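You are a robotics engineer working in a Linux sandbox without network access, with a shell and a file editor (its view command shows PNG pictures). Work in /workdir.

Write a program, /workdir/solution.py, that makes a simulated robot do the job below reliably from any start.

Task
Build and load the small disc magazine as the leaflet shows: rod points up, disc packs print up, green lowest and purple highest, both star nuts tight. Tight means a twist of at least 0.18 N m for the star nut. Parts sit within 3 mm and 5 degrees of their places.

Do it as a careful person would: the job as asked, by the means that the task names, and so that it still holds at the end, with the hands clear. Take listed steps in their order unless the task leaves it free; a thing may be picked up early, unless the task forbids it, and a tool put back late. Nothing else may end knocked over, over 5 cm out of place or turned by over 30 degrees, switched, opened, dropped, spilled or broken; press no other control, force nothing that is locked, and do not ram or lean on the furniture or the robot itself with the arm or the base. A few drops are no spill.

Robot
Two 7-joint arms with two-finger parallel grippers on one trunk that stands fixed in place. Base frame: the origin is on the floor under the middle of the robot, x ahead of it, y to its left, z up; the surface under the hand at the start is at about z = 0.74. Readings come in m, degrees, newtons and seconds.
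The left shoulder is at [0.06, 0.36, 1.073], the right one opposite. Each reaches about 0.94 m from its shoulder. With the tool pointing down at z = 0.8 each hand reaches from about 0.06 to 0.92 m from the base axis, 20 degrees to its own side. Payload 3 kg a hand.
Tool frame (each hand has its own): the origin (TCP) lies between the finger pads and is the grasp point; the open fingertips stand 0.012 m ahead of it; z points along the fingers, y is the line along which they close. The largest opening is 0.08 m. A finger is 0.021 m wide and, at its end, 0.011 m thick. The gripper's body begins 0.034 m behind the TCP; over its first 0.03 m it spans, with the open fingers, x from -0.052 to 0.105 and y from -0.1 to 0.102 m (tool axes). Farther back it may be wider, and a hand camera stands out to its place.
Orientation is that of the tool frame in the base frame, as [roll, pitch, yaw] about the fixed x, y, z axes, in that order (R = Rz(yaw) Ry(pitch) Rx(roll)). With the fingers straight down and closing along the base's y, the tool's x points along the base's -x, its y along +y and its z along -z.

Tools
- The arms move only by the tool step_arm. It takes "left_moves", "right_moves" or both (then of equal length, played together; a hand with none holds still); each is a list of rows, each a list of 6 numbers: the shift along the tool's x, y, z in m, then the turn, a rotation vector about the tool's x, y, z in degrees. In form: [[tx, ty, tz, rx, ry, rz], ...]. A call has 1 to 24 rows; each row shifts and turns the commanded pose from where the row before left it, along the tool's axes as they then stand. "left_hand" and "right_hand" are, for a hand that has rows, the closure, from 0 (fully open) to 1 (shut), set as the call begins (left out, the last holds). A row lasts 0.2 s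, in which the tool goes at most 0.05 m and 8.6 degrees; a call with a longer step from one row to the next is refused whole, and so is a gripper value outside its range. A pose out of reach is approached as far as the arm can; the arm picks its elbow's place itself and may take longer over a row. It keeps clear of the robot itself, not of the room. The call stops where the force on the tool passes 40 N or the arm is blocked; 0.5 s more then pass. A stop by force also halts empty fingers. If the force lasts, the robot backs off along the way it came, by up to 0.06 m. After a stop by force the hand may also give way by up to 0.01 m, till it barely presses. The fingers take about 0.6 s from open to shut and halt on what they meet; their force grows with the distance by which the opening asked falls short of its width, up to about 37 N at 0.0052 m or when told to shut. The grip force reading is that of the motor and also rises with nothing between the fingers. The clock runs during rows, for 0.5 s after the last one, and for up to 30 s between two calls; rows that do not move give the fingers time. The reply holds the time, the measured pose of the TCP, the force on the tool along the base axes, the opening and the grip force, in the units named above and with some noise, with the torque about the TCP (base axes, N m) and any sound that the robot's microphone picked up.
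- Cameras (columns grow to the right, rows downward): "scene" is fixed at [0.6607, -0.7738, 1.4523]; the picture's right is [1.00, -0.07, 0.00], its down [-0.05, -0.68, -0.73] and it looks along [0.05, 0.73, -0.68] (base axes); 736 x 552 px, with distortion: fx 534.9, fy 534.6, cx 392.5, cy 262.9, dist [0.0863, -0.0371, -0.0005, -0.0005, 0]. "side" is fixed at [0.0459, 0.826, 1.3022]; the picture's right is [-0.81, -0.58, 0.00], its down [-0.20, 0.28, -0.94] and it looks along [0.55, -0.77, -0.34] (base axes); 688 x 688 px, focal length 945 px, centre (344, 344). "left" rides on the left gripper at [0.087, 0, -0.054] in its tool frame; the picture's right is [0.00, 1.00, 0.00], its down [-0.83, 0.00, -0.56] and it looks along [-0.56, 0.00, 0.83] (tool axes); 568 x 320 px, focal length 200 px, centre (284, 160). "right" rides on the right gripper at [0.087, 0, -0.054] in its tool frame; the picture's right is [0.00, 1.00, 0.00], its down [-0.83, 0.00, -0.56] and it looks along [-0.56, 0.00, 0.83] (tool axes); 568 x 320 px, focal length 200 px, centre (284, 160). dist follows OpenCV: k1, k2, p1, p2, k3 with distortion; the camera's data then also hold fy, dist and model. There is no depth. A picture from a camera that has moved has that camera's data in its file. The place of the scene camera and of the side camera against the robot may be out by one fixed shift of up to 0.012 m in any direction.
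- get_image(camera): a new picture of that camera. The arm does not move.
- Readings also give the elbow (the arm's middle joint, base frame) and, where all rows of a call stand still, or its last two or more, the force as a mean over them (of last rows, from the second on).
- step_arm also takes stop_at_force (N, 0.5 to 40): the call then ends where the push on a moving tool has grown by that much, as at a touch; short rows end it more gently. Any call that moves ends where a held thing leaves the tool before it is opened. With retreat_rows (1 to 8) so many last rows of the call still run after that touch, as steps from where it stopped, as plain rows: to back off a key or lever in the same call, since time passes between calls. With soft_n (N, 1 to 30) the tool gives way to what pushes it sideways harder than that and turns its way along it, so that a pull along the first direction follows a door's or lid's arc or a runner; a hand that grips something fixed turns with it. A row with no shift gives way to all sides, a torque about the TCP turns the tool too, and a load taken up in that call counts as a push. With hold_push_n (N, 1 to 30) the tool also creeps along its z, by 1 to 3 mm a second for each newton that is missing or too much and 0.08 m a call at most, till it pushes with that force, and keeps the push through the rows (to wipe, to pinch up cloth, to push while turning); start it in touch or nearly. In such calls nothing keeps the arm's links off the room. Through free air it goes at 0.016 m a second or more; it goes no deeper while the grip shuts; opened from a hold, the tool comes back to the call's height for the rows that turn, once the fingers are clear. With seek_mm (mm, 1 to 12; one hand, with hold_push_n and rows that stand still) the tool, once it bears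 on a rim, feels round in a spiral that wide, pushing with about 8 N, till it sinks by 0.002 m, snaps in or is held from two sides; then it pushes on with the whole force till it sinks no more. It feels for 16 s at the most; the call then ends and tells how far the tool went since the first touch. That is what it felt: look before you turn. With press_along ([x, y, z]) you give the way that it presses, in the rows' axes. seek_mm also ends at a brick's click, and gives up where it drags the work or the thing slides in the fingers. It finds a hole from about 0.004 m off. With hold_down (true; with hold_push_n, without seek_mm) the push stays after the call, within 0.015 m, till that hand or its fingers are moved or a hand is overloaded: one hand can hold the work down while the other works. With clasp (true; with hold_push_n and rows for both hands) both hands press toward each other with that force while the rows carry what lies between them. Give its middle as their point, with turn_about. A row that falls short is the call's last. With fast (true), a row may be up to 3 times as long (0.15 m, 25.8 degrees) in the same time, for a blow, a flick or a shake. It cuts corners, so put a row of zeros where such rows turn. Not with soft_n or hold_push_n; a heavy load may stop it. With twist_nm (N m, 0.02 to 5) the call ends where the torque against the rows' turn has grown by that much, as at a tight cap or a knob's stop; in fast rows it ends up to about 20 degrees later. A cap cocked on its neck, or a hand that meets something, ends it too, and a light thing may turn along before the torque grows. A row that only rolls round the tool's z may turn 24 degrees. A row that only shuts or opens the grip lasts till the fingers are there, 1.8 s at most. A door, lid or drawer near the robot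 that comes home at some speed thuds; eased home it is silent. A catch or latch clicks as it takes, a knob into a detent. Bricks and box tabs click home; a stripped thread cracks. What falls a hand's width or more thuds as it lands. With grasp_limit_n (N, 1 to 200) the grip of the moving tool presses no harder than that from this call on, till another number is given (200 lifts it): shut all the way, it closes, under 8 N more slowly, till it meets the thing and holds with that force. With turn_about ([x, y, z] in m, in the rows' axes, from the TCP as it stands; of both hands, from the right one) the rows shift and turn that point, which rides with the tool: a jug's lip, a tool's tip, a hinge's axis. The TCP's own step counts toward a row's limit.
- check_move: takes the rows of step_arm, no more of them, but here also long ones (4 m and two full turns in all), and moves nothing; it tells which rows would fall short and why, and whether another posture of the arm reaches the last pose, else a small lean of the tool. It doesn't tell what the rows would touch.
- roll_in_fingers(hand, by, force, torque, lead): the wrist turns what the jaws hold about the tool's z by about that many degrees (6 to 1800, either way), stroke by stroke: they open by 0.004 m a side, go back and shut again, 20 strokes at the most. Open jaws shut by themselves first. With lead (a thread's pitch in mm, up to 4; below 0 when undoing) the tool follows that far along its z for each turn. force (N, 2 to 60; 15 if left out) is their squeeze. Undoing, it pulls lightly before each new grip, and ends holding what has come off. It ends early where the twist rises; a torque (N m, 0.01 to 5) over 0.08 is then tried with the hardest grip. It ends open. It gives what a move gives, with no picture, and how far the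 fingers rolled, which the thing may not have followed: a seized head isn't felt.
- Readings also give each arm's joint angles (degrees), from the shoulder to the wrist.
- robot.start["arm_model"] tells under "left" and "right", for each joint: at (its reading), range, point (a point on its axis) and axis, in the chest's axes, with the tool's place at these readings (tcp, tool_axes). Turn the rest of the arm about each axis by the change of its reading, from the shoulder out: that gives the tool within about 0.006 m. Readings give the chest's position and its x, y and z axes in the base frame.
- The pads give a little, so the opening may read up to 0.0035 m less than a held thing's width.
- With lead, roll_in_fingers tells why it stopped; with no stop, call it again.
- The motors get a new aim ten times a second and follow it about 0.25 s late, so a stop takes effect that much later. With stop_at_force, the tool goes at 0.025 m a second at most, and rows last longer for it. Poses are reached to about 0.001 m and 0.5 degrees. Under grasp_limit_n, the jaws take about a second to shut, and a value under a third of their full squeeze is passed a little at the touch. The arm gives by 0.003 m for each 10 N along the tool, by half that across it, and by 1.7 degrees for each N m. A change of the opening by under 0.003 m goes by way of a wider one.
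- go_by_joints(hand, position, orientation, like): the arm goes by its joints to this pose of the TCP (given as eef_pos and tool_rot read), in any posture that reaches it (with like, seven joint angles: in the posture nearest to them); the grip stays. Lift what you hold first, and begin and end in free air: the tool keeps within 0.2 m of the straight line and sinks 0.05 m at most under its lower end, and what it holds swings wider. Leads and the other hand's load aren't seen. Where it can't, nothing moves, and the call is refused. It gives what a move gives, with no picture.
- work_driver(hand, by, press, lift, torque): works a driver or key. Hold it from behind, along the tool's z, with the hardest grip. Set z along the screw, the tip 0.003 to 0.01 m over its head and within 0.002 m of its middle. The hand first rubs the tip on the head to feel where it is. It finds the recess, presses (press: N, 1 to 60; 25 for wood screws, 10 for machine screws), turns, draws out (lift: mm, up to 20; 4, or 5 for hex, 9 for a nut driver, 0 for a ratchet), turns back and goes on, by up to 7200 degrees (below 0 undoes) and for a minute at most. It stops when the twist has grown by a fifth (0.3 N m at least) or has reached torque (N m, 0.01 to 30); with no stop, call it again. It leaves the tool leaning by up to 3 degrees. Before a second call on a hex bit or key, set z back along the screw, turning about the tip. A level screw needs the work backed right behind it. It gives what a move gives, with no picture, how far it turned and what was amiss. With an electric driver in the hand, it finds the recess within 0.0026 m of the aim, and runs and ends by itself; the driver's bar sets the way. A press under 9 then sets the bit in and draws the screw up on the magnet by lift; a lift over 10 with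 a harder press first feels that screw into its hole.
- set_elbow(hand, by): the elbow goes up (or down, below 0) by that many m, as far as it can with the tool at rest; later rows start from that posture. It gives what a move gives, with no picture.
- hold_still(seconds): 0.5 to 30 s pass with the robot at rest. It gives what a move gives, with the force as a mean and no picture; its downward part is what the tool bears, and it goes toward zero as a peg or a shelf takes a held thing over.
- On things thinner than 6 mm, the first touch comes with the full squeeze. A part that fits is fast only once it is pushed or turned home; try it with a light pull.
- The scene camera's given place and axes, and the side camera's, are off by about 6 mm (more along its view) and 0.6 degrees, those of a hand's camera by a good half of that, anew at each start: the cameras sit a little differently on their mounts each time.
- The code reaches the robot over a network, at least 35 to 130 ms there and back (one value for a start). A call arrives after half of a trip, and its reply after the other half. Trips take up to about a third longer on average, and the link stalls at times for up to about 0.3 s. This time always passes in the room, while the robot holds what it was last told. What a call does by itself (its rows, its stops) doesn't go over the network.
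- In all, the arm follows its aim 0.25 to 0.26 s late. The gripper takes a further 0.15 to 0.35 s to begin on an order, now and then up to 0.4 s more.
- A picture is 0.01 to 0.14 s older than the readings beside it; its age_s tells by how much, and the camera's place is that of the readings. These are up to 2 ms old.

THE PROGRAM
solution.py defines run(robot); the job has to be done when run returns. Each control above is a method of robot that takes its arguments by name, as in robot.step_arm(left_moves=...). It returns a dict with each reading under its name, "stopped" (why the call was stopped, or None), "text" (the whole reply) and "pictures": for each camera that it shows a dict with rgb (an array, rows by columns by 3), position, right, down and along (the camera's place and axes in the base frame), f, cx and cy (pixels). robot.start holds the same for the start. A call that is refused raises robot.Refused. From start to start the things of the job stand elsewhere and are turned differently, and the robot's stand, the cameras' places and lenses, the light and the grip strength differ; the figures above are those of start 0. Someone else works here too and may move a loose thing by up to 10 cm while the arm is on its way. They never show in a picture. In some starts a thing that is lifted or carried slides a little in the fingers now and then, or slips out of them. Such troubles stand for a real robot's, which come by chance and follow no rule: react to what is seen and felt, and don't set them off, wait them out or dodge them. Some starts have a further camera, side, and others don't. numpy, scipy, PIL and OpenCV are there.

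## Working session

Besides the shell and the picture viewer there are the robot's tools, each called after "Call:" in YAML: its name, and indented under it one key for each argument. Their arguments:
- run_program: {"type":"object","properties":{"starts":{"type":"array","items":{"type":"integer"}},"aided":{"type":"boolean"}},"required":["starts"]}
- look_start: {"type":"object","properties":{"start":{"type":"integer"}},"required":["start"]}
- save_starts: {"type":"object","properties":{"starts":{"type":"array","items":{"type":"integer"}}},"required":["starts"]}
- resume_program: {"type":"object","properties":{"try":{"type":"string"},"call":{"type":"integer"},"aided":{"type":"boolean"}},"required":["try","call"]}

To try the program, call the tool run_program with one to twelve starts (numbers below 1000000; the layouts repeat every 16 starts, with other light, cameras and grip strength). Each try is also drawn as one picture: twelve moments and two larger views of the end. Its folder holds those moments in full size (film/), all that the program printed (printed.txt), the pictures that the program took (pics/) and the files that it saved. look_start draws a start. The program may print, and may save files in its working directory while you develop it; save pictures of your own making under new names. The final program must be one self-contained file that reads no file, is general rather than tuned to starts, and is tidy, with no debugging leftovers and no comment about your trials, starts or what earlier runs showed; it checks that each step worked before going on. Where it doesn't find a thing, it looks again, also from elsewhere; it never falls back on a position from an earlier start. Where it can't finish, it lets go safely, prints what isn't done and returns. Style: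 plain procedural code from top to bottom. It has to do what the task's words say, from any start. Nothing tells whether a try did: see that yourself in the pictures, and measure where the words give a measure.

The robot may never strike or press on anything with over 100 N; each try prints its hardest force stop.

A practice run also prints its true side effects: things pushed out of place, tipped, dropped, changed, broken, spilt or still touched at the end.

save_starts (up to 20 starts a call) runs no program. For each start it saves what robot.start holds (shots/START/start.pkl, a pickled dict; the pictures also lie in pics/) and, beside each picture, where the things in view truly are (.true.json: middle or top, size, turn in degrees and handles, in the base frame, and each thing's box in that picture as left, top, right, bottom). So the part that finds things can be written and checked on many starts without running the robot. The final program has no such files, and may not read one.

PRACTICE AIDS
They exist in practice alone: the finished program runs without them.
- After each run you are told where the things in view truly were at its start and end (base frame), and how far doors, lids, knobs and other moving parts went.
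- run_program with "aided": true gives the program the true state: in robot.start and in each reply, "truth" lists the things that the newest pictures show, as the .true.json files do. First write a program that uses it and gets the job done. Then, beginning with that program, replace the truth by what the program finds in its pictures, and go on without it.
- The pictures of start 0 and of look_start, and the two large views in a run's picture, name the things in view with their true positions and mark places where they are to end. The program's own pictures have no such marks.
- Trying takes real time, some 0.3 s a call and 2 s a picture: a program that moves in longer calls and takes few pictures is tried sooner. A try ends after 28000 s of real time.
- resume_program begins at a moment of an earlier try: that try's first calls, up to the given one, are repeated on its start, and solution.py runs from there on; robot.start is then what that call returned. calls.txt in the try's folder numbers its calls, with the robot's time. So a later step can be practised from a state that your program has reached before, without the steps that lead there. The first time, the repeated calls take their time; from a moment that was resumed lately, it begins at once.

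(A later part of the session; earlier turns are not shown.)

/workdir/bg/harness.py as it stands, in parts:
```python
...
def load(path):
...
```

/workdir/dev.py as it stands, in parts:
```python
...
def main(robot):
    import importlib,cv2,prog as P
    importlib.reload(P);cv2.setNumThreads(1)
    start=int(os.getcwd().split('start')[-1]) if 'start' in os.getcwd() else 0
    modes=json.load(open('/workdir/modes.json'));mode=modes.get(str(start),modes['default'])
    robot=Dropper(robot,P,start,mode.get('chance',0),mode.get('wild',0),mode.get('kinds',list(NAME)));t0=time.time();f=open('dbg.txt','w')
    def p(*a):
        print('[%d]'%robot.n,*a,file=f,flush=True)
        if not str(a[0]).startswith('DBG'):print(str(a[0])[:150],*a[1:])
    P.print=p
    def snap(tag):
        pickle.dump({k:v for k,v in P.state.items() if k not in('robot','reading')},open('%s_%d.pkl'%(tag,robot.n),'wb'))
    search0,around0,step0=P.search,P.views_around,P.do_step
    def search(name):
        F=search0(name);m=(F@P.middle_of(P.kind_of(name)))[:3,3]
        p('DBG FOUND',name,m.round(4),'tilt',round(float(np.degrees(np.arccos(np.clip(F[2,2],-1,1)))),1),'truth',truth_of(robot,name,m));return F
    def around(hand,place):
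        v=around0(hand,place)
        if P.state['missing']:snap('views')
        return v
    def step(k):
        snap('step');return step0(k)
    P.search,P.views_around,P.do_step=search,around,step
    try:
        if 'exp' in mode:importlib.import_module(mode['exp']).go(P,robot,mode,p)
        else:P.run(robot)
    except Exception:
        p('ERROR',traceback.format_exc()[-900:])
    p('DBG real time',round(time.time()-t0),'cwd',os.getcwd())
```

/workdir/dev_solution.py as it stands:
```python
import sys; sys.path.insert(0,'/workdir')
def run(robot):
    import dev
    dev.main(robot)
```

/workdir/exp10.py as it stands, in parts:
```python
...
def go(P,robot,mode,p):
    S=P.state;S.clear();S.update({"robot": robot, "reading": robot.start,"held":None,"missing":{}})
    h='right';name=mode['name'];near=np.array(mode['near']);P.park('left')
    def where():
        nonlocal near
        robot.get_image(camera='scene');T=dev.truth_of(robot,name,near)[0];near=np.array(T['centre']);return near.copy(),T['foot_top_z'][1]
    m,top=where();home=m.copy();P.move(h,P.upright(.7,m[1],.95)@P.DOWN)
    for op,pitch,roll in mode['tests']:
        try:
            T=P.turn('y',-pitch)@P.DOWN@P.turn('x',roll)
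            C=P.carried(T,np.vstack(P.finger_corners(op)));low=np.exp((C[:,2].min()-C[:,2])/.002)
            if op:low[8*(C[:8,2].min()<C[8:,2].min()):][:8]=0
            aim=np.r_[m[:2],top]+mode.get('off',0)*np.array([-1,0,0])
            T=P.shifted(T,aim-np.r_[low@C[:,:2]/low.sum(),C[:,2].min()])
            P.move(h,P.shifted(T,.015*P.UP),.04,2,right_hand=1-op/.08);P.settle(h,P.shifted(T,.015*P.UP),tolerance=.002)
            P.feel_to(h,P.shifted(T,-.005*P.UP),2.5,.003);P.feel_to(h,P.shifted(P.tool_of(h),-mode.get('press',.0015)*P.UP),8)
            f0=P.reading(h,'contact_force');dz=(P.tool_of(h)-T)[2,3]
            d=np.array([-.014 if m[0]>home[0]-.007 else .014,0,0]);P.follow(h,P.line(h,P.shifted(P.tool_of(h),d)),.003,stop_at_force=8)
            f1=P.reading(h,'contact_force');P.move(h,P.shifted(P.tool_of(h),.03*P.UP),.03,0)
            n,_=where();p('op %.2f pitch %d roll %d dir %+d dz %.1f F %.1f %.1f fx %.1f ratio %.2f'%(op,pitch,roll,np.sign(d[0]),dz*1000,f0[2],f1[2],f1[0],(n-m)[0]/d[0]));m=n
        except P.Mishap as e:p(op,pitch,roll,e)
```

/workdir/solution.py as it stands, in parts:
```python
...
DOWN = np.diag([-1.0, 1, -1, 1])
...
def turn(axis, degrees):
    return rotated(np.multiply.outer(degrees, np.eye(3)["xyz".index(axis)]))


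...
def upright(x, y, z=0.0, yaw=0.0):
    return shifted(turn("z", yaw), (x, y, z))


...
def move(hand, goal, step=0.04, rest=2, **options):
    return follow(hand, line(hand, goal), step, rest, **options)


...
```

Call:
run_program:
  starts: [3,19,35,51,67,83]
  aided: true

```text
start 3: the program ran to its end; ended at 133 s after 107 calls; force stops 0; side effects: none; picture: runs/040_start3/film.png
truly, at the start (base frame, m): lift cylinder middle [0.666, 0.201, 0.764], turned -70.0 degrees; lift plate middle [0.615, -0.084, 0.747], turned 40.0 degrees; guide rod middle [0.78, 0.278, 0.801], turned -64.0 degrees; guide rod middle [0.8, 0.236, 0.801], turned -64.0 degrees; guide rod middle [0.82, 0.195, 0.801], turned -64.0 degrees; guide rod middle [0.84, 0.153, 0.801], turned -64.0 degrees; fine disc pack middle [0.628, -0.198, 0.747], turned -172.0 degrees; medium disc pack middle [0.735, -0.328, 0.747], turned -122.0 degrees; coarse disc pack middle [0.849, -0.463, 0.747], turned 134.0 degrees; ring plate middle [0.864, -0.126, 0.745], turned -2.0 degrees; star nut middle [0.772, -0.235, 0.749], turned 44.0 degrees; star nut middle [0.59, -0.396, 0.749], turned -123.0 degrees; rod block middle [0.81, 0.215, 0.754], turned -64.0 degrees
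truly, at the end (base frame, m): lift cylinder middle [0.666, 0.201, 0.764], turned -70.0 degrees; lift plate middle [0.615, -0.084, 0.747], turned 40.0 degrees; guide rod middle [0.78, 0.278, 0.801], turned -64.0 degrees; guide rod middle [0.8, 0.236, 0.801], turned -64.0 degrees; guide rod middle [0.82, 0.195, 0.801], turned -64.0 degrees; guide rod middle [0.84, 0.153, 0.801], turned -64.0 degrees; fine disc pack middle [0.628, -0.198, 0.747], turned -172.0 degrees; medium disc pack middle [0.735, -0.328, 0.747], turned -122.0 degrees; coarse disc pack middle [0.832, -0.47, 0.747], turned 133.0 degrees; ring plate middle [0.864, -0.126, 0.745], turned -2.0 degrees; star nut middle [0.772, -0.235, 0.749], turned 44.0 degrees; star nut middle [0.59, -0.396, 0.749], turned -123.0 degrees; worn disc middle [0.72, -0.85, 0.754], turned -50.0 degrees
op 0.00 pitch 25 roll -12 dir -1 dz -0.5 F 2.9 3.0 fx 1.2 ratio 0.93
op 0.00 pitch 25 roll -4 dir +1 dz -0.5 F 1.6 2.5 fx 0.2 ratio 0.86
op 0.00 pitch 25 roll 0 dir -1 dz -0.1 F 2.7 3.2 fx 1.4 ratio 0.29
op 0.00 pitch 25 roll 4 dir -1 dz -0.7 F 3.6 1.6 fx -0.2 ratio 0.71
op 0.00 pitch 25 roll 12 dir +1 dz -0.6 F 3.2 0.1 fx 0.0 ratio 0.79
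op 0.00 pitch 35 roll -12 dir -1 dz -0.7 F 3.0 3.1 fx -0.1 ratio 0.93
op 0.00 pitch 35 roll -4 dir +1 dz -0.8 F 3.1 4.3 fx -1.3 ratio 0.21
op 0.00 pitch 35 roll 0 dir +1 dz 0.0 F 3.1 4.2 fx -1.7 ratio 0.50
op 0.00 pitch 35 roll 4 dir +1 dz -0.8 F 3.4 2.9 fx -1.7 ratio 0.86
op 0.00 pitch 35 roll 12 dir -1 dz -0.7 F 1.7 1.0 fx 0.1 ratio 0.86
op 0.00 pitch 42 roll -12 dir +1 dz -0.8 F 3.7 4.8 fx -1.3 ratio 0.93
op 0.00 pitch 42 roll -4 dir -1 dz -0.8 F 3.7 3.5 fx 1.7 ratio 0.21
op 0.00 pitch 42 roll 0 dir -1 dz -0.0 F 1.5 3.3 fx 0.9 ratio 0.36
op 0.00 pitch 42 roll 4 dir -1 dz -0.6 F 1.2 3.5 fx 0.8 ratio 0.21
op 0.00 pitch 42 roll 12 dir -1 dz -1.0 F 2.8 3.0 fx 0.8 ratio 0.86

start 19: the program ran to its end; ended at 118 s after 98 calls; force stops 0; side effects: none; picture: runs/040_start19/film.png
truly, at the start (base frame, m): lift cylinder middle [0.666, 0.201, 0.764], turned -70.0 degrees; lift plate middle [0.615, -0.084, 0.747], turned 40.0 degrees; guide rod middle [0.78, 0.278, 0.801], turned -64.0 degrees; guide rod middle [0.8, 0.236, 0.801], turned -64.0 degrees; guide rod middle [0.82, 0.195, 0.801], turned -64.0 degrees; guide rod middle [0.84, 0.153, 0.801], turned -64.0 degrees; fine disc pack middle [0.628, -0.198, 0.747], turned -172.0 degrees; medium disc pack middle [0.735, -0.328, 0.747], turned -122.0 degrees; coarse disc pack middle [0.849, -0.463, 0.747], turned 134.0 degrees; ring plate middle [0.864, -0.126, 0.745], turned -2.0 degrees; star nut middle [0.772, -0.235, 0.749], turned 44.0 degrees; star nut middle [0.59, -0.396, 0.749], turned -123.0 degrees; rod block middle [0.81, 0.215, 0.754], turned -64.0 degrees
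truly, at the end (base frame, m): lift cylinder middle [0.666, 0.201, 0.764], turned -70.0 degrees; lift plate middle [0.615, -0.084, 0.747], turned 40.0 degrees; guide rod middle [0.78, 0.278, 0.801], turned -64.0 degrees; guide rod middle [0.8, 0.236, 0.801], turned -64.0 degrees; guide rod middle [0.82, 0.195, 0.801], turned -64.0 degrees; guide rod middle [0.84, 0.153, 0.801], turned -64.0 degrees; fine disc pack middle [0.628, -0.198, 0.747], turned -172.0 degrees; medium disc pack middle [0.735, -0.328, 0.747], turned -122.0 degrees; coarse disc pack middle [0.834, -0.463, 0.747], turned 134.0 degrees; ring plate middle [0.864, -0.126, 0.745], turned -2.0 degrees; star nut middle [0.772, -0.235, 0.749], turned 44.0 degrees; star nut middle [0.59, -0.396, 0.749], turned -123.0 degrees; worn disc middle [0.72, -0.85, 0.754], turned -50.0 degrees
op 0.00 pitch 46 roll -12 dir -1 dz 4.0 F 1.5 3.4 fx 0.6 ratio -0.00
op 0.00 pitch 46 roll -4 dir -1 dz 2.9 F 3.1 0.9 fx 0.6 ratio -0.00
op 0.00 pitch 46 roll 0 dir -1 dz 3.5 F 3.7 2.3 fx 1.5 ratio -0.00
op 0.00 pitch 46 roll 4 dir -1 dz 3.4 F 1.9 3.4 fx 1.4 ratio -0.00
op 0.00 pitch 46 roll 12 dir -1 dz 4.4 F 1.7 0.2 fx 0.4 ratio -0.00
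op 0.00 pitch 50 roll -12 dir -1 dz 11.2 F 2.7 2.3 fx 1.9 ratio -0.00
op 0.00 pitch 50 roll -4 dir -1 dz 11.1 F 2.6 3.5 fx 1.9 ratio -0.00
op 0.00 pitch 50 roll 0 dir -1 dz 10.0 F 2.5 4.1 fx 2.0 ratio -0.00
op 0.00 pitch 50 roll 4 dir -1 dz 11.0 F 1.3 2.8 fx 0.5 ratio -0.00
op 0.00 pitch 50 roll 12 dir -1 dz 11.1 F 2.9 3.3 fx 0.8 ratio -0.00
op 0.00 pitch 38 roll -12 dir -1 dz -0.9 F 4.3 3.3 fx 1.0 ratio 0.93
op 0.00 pitch 38 roll -4 dir +1 dz -0.8 F 3.6 3.8 fx -1.5 ratio 0.93
op 0.00 pitch 38 roll 0 dir -1 dz -0.0 F 1.8 3.4 fx 1.0 ratio 1.00
op 0.00 pitch 38 roll 4 dir +1 dz -0.6 F 2.3 1.9 fx 0.3 ratio 0.93
op 0.00 pitch 38 roll 12 dir -1 dz -1.1 F 2.0 4.1 fx 2.3 ratio 1.00

start 35: the program ran to its end; ended at 120 s after 96 calls; force stops 0; side effects: none; picture: runs/040_start35/film.png
truly, at the start (base frame, m): lift cylinder middle [0.666, 0.201, 0.764], turned -70.0 degrees; lift plate middle [0.615, -0.084, 0.747], turned 40.0 degrees; guide rod middle [0.78, 0.278, 0.801], turned -64.0 degrees; guide rod middle [0.8, 0.236, 0.801], turned -64.0 degrees; guide rod middle [0.82, 0.195, 0.801], turned -64.0 degrees; guide rod middle [0.84, 0.153, 0.801], turned -64.0 degrees; fine disc pack middle [0.628, -0.198, 0.747], turned -172.0 degrees; medium disc pack middle [0.735, -0.328, 0.747], turned -122.0 degrees; coarse disc pack middle [0.849, -0.463, 0.747], turned 134.0 degrees; ring plate middle [0.864, -0.126, 0.745], turned -2.0 degrees; star nut middle [0.772, -0.235, 0.749], turned 44.0 degrees; star nut middle [0.59, -0.396, 0.749], turned -123.0 degrees
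truly, at the end (base frame, m): lift cylinder middle [0.666, 0.201, 0.764], turned -70.0 degrees; lift plate middle [0.615, -0.084, 0.747], turned 40.0 degrees; guide rod middle [0.78, 0.278, 0.801], turned -64.0 degrees; guide rod middle [0.8, 0.236, 0.801], turned -64.0 degrees; guide rod middle [0.82, 0.195, 0.801], turned -64.0 degrees; guide rod middle [0.84, 0.153, 0.801], turned -64.0 degrees; fine disc pack middle [0.628, -0.198, 0.747], turned -172.0 degrees; medium disc pack middle [0.735, -0.328, 0.747], turned -122.0 degrees; coarse disc pack middle [0.855, -0.46, 0.747], turned 134.0 degrees; ring plate middle [0.864, -0.126, 0.745], turned -2.0 degrees; star nut middle [0.772, -0.235, 0.749], turned 44.0 degrees; star nut middle [0.59, -0.396, 0.749], turned -123.0 degrees
op 0.08 pitch 25 roll -20 dir -1 dz -0.9 F 2.2 3.3 fx 1.5 ratio 0.93
op 0.08 pitch 25 roll -10 dir +1 dz -0.8 F 1.9 3.4 fx -1.3 ratio 0.86
op 0.08 pitch 25 roll -4 dir -1 dz -0.5 F 2.3 3.1 fx 0.6 ratio 1.07
op 0.08 pitch 25 roll 4 dir +1 dz -0.7 F 2.5 4.8 fx -1.8 ratio 0.86
op 0.08 pitch 25 roll 10 dir -1 dz -0.7 F 2.5 3.3 fx 0.6 ratio 0.93
op 0.08 pitch 35 roll -20 dir +1 dz -0.7 F 3.8 3.9 fx -1.5 ratio 0.93
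op 0.08 pitch 35 roll -10 dir -1 dz -0.9 F 4.2 3.4 fx 1.2 ratio 1.00
op 0.08 pitch 35 roll -4 dir +1 dz -1.2 F 3.0 3.4 fx -0.8 ratio 0.93
op 0.08 pitch 35 roll 4 dir -1 dz -0.6 F 2.3 2.7 fx 0.6 ratio 1.00
op 0.08 pitch 35 roll 10 dir +1 dz -0.8 F 1.5 5.9 fx -1.1 ratio 0.86
op 0.08 pitch 42 roll -20 dir +1 dz -0.7 F 2.0 4.6 fx -1.7 ratio 0.93
op 0.08 pitch 42 roll -10 dir -1 dz -0.8 F 2.8 2.8 fx 1.3 ratio 1.00
op 0.08 pitch 42 roll -4 dir +1 dz -0.8 F 1.8 3.7 fx -1.0 ratio 1.07
op 0.08 pitch 42 roll 4 dir -1 dz -0.6 F 2.1 2.7 fx 0.6 ratio 1.00
op 0.08 pitch 42 roll 10 dir +1 dz -1.1 F 3.4 3.9 fx -0.7 ratio 0.93

start 51: the program ran to its end; ended at 123 s after 101 calls; force stops 0; side effects: none; picture: runs/040_start51/film.png
truly, at the start (base frame, m): lift cylinder middle [0.666, 0.202, 0.764], turned -70.0 degrees; lift plate middle [0.615, -0.083, 0.747], turned 40.0 degrees; guide rod middle [0.78, 0.278, 0.801], turned -64.0 degrees; guide rod middle [0.8, 0.236, 0.801], turned -64.0 degrees; guide rod middle [0.82, 0.195, 0.801], turned -64.0 degrees; guide rod middle [0.84, 0.154, 0.801], turned -64.0 degrees; fine disc pack middle [0.628, -0.198, 0.747], turned -172.0 degrees; medium disc pack middle [0.735, -0.328, 0.747], turned -122.0 degrees; coarse disc pack middle [0.849, -0.463, 0.747], turned 134.0 degrees; ring plate middle [0.864, -0.126, 0.745], turned -2.0 degrees; star nut middle [0.772, -0.235, 0.749], turned 44.0 degrees; star nut middle [0.59, -0.396, 0.749], turned -123.0 degrees
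truly, at the end (base frame, m): lift cylinder middle [0.666, 0.202, 0.764], turned -70.0 degrees; lift plate middle [0.615, -0.083, 0.747], turned 40.0 degrees; guide rod middle [0.78, 0.278, 0.801], turned -64.0 degrees; guide rod middle [0.8, 0.236, 0.801], turned -64.0 degrees; guide rod middle [0.82, 0.195, 0.801], turned -64.0 degrees; guide rod middle [0.84, 0.154, 0.801], turned -64.0 degrees; fine disc pack middle [0.628, -0.198, 0.747], turned -172.0 degrees; medium disc pack middle [0.735, -0.328, 0.747], turned -122.0 degrees; coarse disc pack middle [0.833, -0.464, 0.747], turned 134.0 degrees; ring plate middle [0.864, -0.126, 0.745], turned -2.0 degrees; star nut middle [0.772, -0.235, 0.749], turned 44.0 degrees; star nut middle [0.59, -0.396, 0.749], turned -123.0 degrees
op 0.08 pitch 46 roll -20 dir -1 dz -0.8 F 2.6 3.6 fx 0.4 ratio 0.93
op 0.08 pitch 46 roll -10 dir +1 dz -0.8 F 2.6 3.1 fx 1.2 ratio 0.07
op 0.08 pitch 46 roll -4 dir +1 dz 1.7 F 1.7 2.4 fx -0.8 ratio 0.00
op 0.08 pitch 46 roll 4 dir +1 dz 1.8 F 3.0 2.1 fx -1.3 ratio 0.00
op 0.08 pitch 46 roll 10 dir +1 dz -0.9 F 3.6 4.9 fx -2.0 ratio 0.79
op 0.08 pitch 50 roll -20 dir -1 dz 4.2 F 1.8 -0.5 fx -0.2 ratio -0.00
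op 0.08 pitch 50 roll -10 dir -1 dz 6.9 F 2.3 3.4 fx 2.1 ratio -0.00
op 0.08 pitch 50 roll -4 dir -1 dz 8.7 F 2.6 1.5 fx 0.4 ratio -0.00
op 0.08 pitch 50 roll 4 dir -1 dz 8.5 F 2.8 1.5 fx 0.5 ratio -0.00
op 0.08 pitch 50 roll 10 dir -1 dz 6.6 F 2.8 3.2 fx -1.8 ratio -0.00
op 0.08 pitch 38 roll -20 dir -1 dz -0.6 F 1.6 2.2 fx 2.0 ratio 0.86
op 0.08 pitch 38 roll -10 dir +1 dz -1.0 F 3.1 1.7 fx -0.9 ratio 0.71
op 0.08 pitch 38 roll -4 dir -1 dz -1.0 F 1.6 3.2 fx 1.5 ratio 0.93
op 0.08 pitch 38 roll 4 dir +1 dz -0.8 F 1.7 2.8 fx -0.7 ratio 0.93
op 0.08 pitch 38 roll 10 dir -1 dz -1.0 F 3.6 3.2 fx 1.3 ratio 0.93

start 67: the program ran to its end; ended at 132 s after 106 calls; force stops 0; side effects: none; picture: runs/040_start67/film.png
truly, at the start (base frame, m): lift cylinder middle [0.666, 0.202, 0.764], turned -70.0 degrees; lift plate middle [0.615, -0.083, 0.747], turned 40.0 degrees; guide rod middle [0.78, 0.278, 0.801], turned -64.0 degrees; guide rod middle [0.8, 0.236, 0.801], turned -64.0 degrees; guide rod middle [0.82, 0.195, 0.801], turned -64.0 degrees; guide rod middle [0.84, 0.154, 0.801], turned -64.0 degrees; fine disc pack middle [0.628, -0.198, 0.747], turned -172.0 degrees; medium disc pack middle [0.735, -0.328, 0.747], turned -122.0 degrees; coarse disc pack middle [0.849, -0.463, 0.747], turned 134.0 degrees; ring plate middle [0.864, -0.126, 0.745], turned -2.0 degrees; star nut middle [0.772, -0.235, 0.749], turned 44.0 degrees; star nut middle [0.59, -0.396, 0.749], turned -123.0 degrees; rod block middle [0.81, 0.216, 0.754], turned -64.0 degrees
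truly, at the end (base frame, m): lift cylinder middle [0.666, 0.202, 0.764], turned -70.0 degrees; lift plate middle [0.615, -0.083, 0.747], turned 40.0 degrees; guide rod middle [0.78, 0.278, 0.801], turned -64.0 degrees; guide rod middle [0.8, 0.236, 0.801], turned -64.0 degrees; guide rod middle [0.82, 0.195, 0.801], turned -64.0 degrees; guide rod middle [0.84, 0.154, 0.801], turned -64.0 degrees; fine disc pack middle [0.628, -0.198, 0.747], turned -172.0 degrees; medium disc pack middle [0.735, -0.328, 0.747], turned -122.0 degrees; coarse disc pack middle [0.849, -0.462, 0.747], turned 134.0 degrees; ring plate middle [0.864, -0.126, 0.745], turned -2.0 degrees; star nut middle [0.772, -0.235, 0.749], turned 44.0 degrees; star nut middle [0.59, -0.396, 0.749], turned -123.0 degrees; worn disc middle [0.72, -0.85, 0.754], turned -50.0 degrees
op 0.00 pitch 35 roll -12 dir -1 dz -0.8 F 5.0 5.0 fx 0.7 ratio 0.93
op 0.00 pitch 35 roll -4 dir +1 dz -1.0 F 3.7 6.2 fx -1.2 ratio 0.93
op 0.00 pitch 35 roll 4 dir -1 dz -0.7 F 5.2 3.7 fx 0.7 ratio 0.93
op 0.00 pitch 35 roll 12 dir +1 dz -0.7 F 5.1 5.1 fx -0.7 ratio 1.00
op 0.00 pitch 48 roll -12 dir -1 dz 7.8 F 4.3 2.1 fx 0.4 ratio -0.00
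op 0.00 pitch 48 roll -4 dir -1 dz 6.9 F 4.1 3.6 fx -1.9 ratio -0.00
op 0.00 pitch 48 roll 4 dir -1 dz 6.6 F 4.9 2.2 fx 0.2 ratio -0.00
op 0.00 pitch 48 roll 12 dir -1 dz 7.4 F 4.0 2.9 fx -0.9 ratio -0.00
op 0.08 pitch 35 roll -12 dir -1 dz -1.0 F 4.5 2.8 fx 0.9 ratio 0.93
op 0.08 pitch 35 roll -4 dir +1 dz -0.8 F 3.3 4.9 fx -3.1 ratio 0.86
op 0.08 pitch 35 roll 4 dir -1 dz -0.5 F 4.9 2.8 fx 0.7 ratio 0.86
op 0.08 pitch 35 roll 12 dir +1 dz -0.7 F 3.9 4.2 fx -2.1 ratio 0.86
op 0.08 pitch 48 roll -12 dir -1 dz 1.5 F 4.2 2.7 fx -0.6 ratio -0.00
op 0.08 pitch 48 roll -4 dir -1 dz 5.0 F 4.8 2.5 fx 0.2 ratio -0.00
op 0.08 pitch 48 roll 4 dir -1 dz 5.2 F 4.6 2.3 fx 0.4 ratio -0.00
op 0.08 pitch 48 roll 12 dir -1 dz 2.2 F 3.2 2.4 fx -0.5 ratio -0.00

start 83: the program ran to its end; ended at 122 s after 100 calls; force stops 0; side effects: none; picture: runs/040_start83/film.png
truly, at the start (base frame, m): lift cylinder middle [0.666, 0.202, 0.764], turned -70.0 degrees; lift plate middle [0.615, -0.083, 0.747], turned 40.0 degrees; guide rod middle [0.78, 0.278, 0.801], turned -64.0 degrees; guide rod middle [0.8, 0.236, 0.801], turned -64.0 degrees; guide rod middle [0.82, 0.195, 0.801], turned -64.0 degrees; guide rod middle [0.84, 0.154, 0.801], turned -64.0 degrees; fine disc pack middle [0.628, -0.198, 0.747], turned -172.0 degrees; medium disc pack middle [0.735, -0.328, 0.747], turned -122.0 degrees; coarse disc pack middle [0.849, -0.463, 0.747], turned 134.0 degrees; ring plate middle [0.864, -0.126, 0.745], turned -2.0 degrees; star nut middle [0.772, -0.235, 0.749], turned 44.0 degrees; star nut middle [0.59, -0.396, 0.749], turned -123.0 degrees; rod block middle [0.81, 0.216, 0.754], turned -64.0 degrees
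truly, at the end (base frame, m): lift cylinder middle [0.666, 0.202, 0.764], turned -70.0 degrees; lift plate middle [0.615, -0.083, 0.747], turned 40.0 degrees; guide rod middle [0.78, 0.278, 0.801], turned -64.0 degrees; guide rod middle [0.8, 0.236, 0.801], turned -64.0 degrees; guide rod middle [0.82, 0.195, 0.801], turned -64.0 degrees; guide rod middle [0.84, 0.154, 0.801], turned -64.0 degrees; fine disc pack middle [0.628, -0.198, 0.747], turned -172.0 degrees; medium disc pack middle [0.735, -0.328, 0.747], turned -122.0 degrees; coarse disc pack middle [0.833, -0.461, 0.747], turned 132.0 degrees; ring plate middle [0.864, -0.126, 0.745], turned -2.0 degrees; star nut middle [0.772, -0.235, 0.749], turned 44.0 degrees; star nut middle [0.59, -0.396, 0.749], turned -123.0 degrees; worn disc middle [0.72, -0.85, 0.754], turned -50.0 degrees
op 0.00 pitch 35 roll -12 dir -1 dz -0.7 F 2.5 2.6 fx -0.3 ratio 0.36
op 0.00 pitch 35 roll -4 dir -1 dz -0.6 F 2.7 4.4 fx 0.8 ratio 0.64
op 0.00 pitch 35 roll 4 dir +1 dz -0.8 F 3.8 3.2 fx -1.2 ratio 0.93
op 0.00 pitch 35 roll 12 dir -1 dz -1.0 F 3.8 2.7 fx 0.9 ratio 1.00
op 0.00 pitch 48 roll -12 dir +1 dz 7.5 F 1.8 4.6 fx -2.1 ratio 0.00
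op 0.00 pitch 48 roll -4 dir +1 dz 7.0 F 1.7 2.1 fx 0.9 ratio 0.00
op 0.00 pitch 48 roll 4 dir +1 dz 7.3 F 3.1 2.3 fx 0.0 ratio 0.00
op 0.00 pitch 48 roll 12 dir +1 dz 8.2 F 4.1 2.5 fx 0.2 ratio 0.00
op 0.08 pitch 35 roll -12 dir +1 dz -0.8 F 3.0 1.8 fx -1.1 ratio 0.93
op 0.08 pitch 35 roll -4 dir -1 dz -0.9 F 1.5 2.6 fx 0.0 ratio 1.00
op 0.08 pitch 35 roll 4 dir +1 dz -0.9 F 1.6 3.0 fx -0.9 ratio 0.93
op 0.08 pitch 35 roll 12 dir -1 dz -0.9 F 3.8 2.2 fx 0.6 ratio 0.93
op 0.08 pitch 48 roll -12 dir +1 dz 2.2 F 2.7 0.2 fx 0.1 ratio 0.00
op 0.08 pitch 48 roll -4 dir +1 dz 5.3 F 2.9 0.4 fx 0.0 ratio 0.00
op 0.08 pitch 48 roll 4 dir +1 dz 5.2 F 1.8 1.8 fx -0.6 ratio 0.00
op 0.08 pitch 48 roll 12 dir +1 dz 2.2 F 2.7 1.3 fx -1.3 ratio 0.00
```

```bash
cd /workdir && cp safe_v5.py solution.py
```

```text
(no output)
```

```bash
cd /workdir && python - <<'EOF'
import json,itertools
s=open('exp10.py').read()
s=s.replace("T=P.turn('y',-pitch)@P.DOWN@P.turn('x',roll)","T=P.turn('y',-pitch)@P.turn('z',180)@P.DOWN@P.turn('x',roll)")
s=s.replace("P.move(h,P.upright(.7,m[1],.95)@P.DOWN)","P.move(h,P.upright(.7,m[1],.95,180)@P.DOWN);L=mode.get('L',.03)")
s=s.replace("-.014 if m[0]>home[0]-.007 else .014","-L if m[0]>home[0]-L/2 else L")
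s=s.replace("mode.get('off',0)*np.array([-1,0,0])","mode.get('off',0)*np.array([-1,0,0])+np.array([0,mode.get('side',0),0])")
open('exp10.py','w').write(s)
m=json.load(open('modes.json'))
def T(ops,ps,rs):return [list(x) for x in itertools.product(ops,ps,rs)]
pk={"exp":"exp10","name":"purple","near":[.85,-.46,.747]}
m['3']=dict(pk,tests=T([0],[40,49],[-20,-12,-7,0,7,12,20]))
m['19']=dict(pk,tests=T([.08],[40,49],[-16,-10,-5,-1,1,5,10,16]))
m['35']=dict(pk,off=.018,tests=T([.08],[40,49],[-16,-10,-5,-1,1,5,10,16]))
m['51']=dict(pk,off=.018,press=.003,tests=T([.08],[40,49],[-16,-10,-5,-1,1,5,10,16]))
nut={"exp":"exp10","name":"nut","near":[.89,-.41,.749]}
m['9']=dict(nut,off=0,tests=T([.08],[44,49],[-16,-10,-5,-1,5,10,16]))
m['25']=dict(nut,off=0.007,tests=T([.08],[44,49],[-16,-10,-5,-1,5,10,16]))
m['41']=dict(nut,off=0.0101,tests=T([.08],[44,49],[-16,-10,-5,-1,5,10,16]))
m['67']=dict(pk,tests=T([0],[0,12],[-20,-12,-7,0,7,12,20]))
json.dump(m,open('modes.json','w'))
EOF
cp dev_solution.py solution.py
```

```text
(no output)
```

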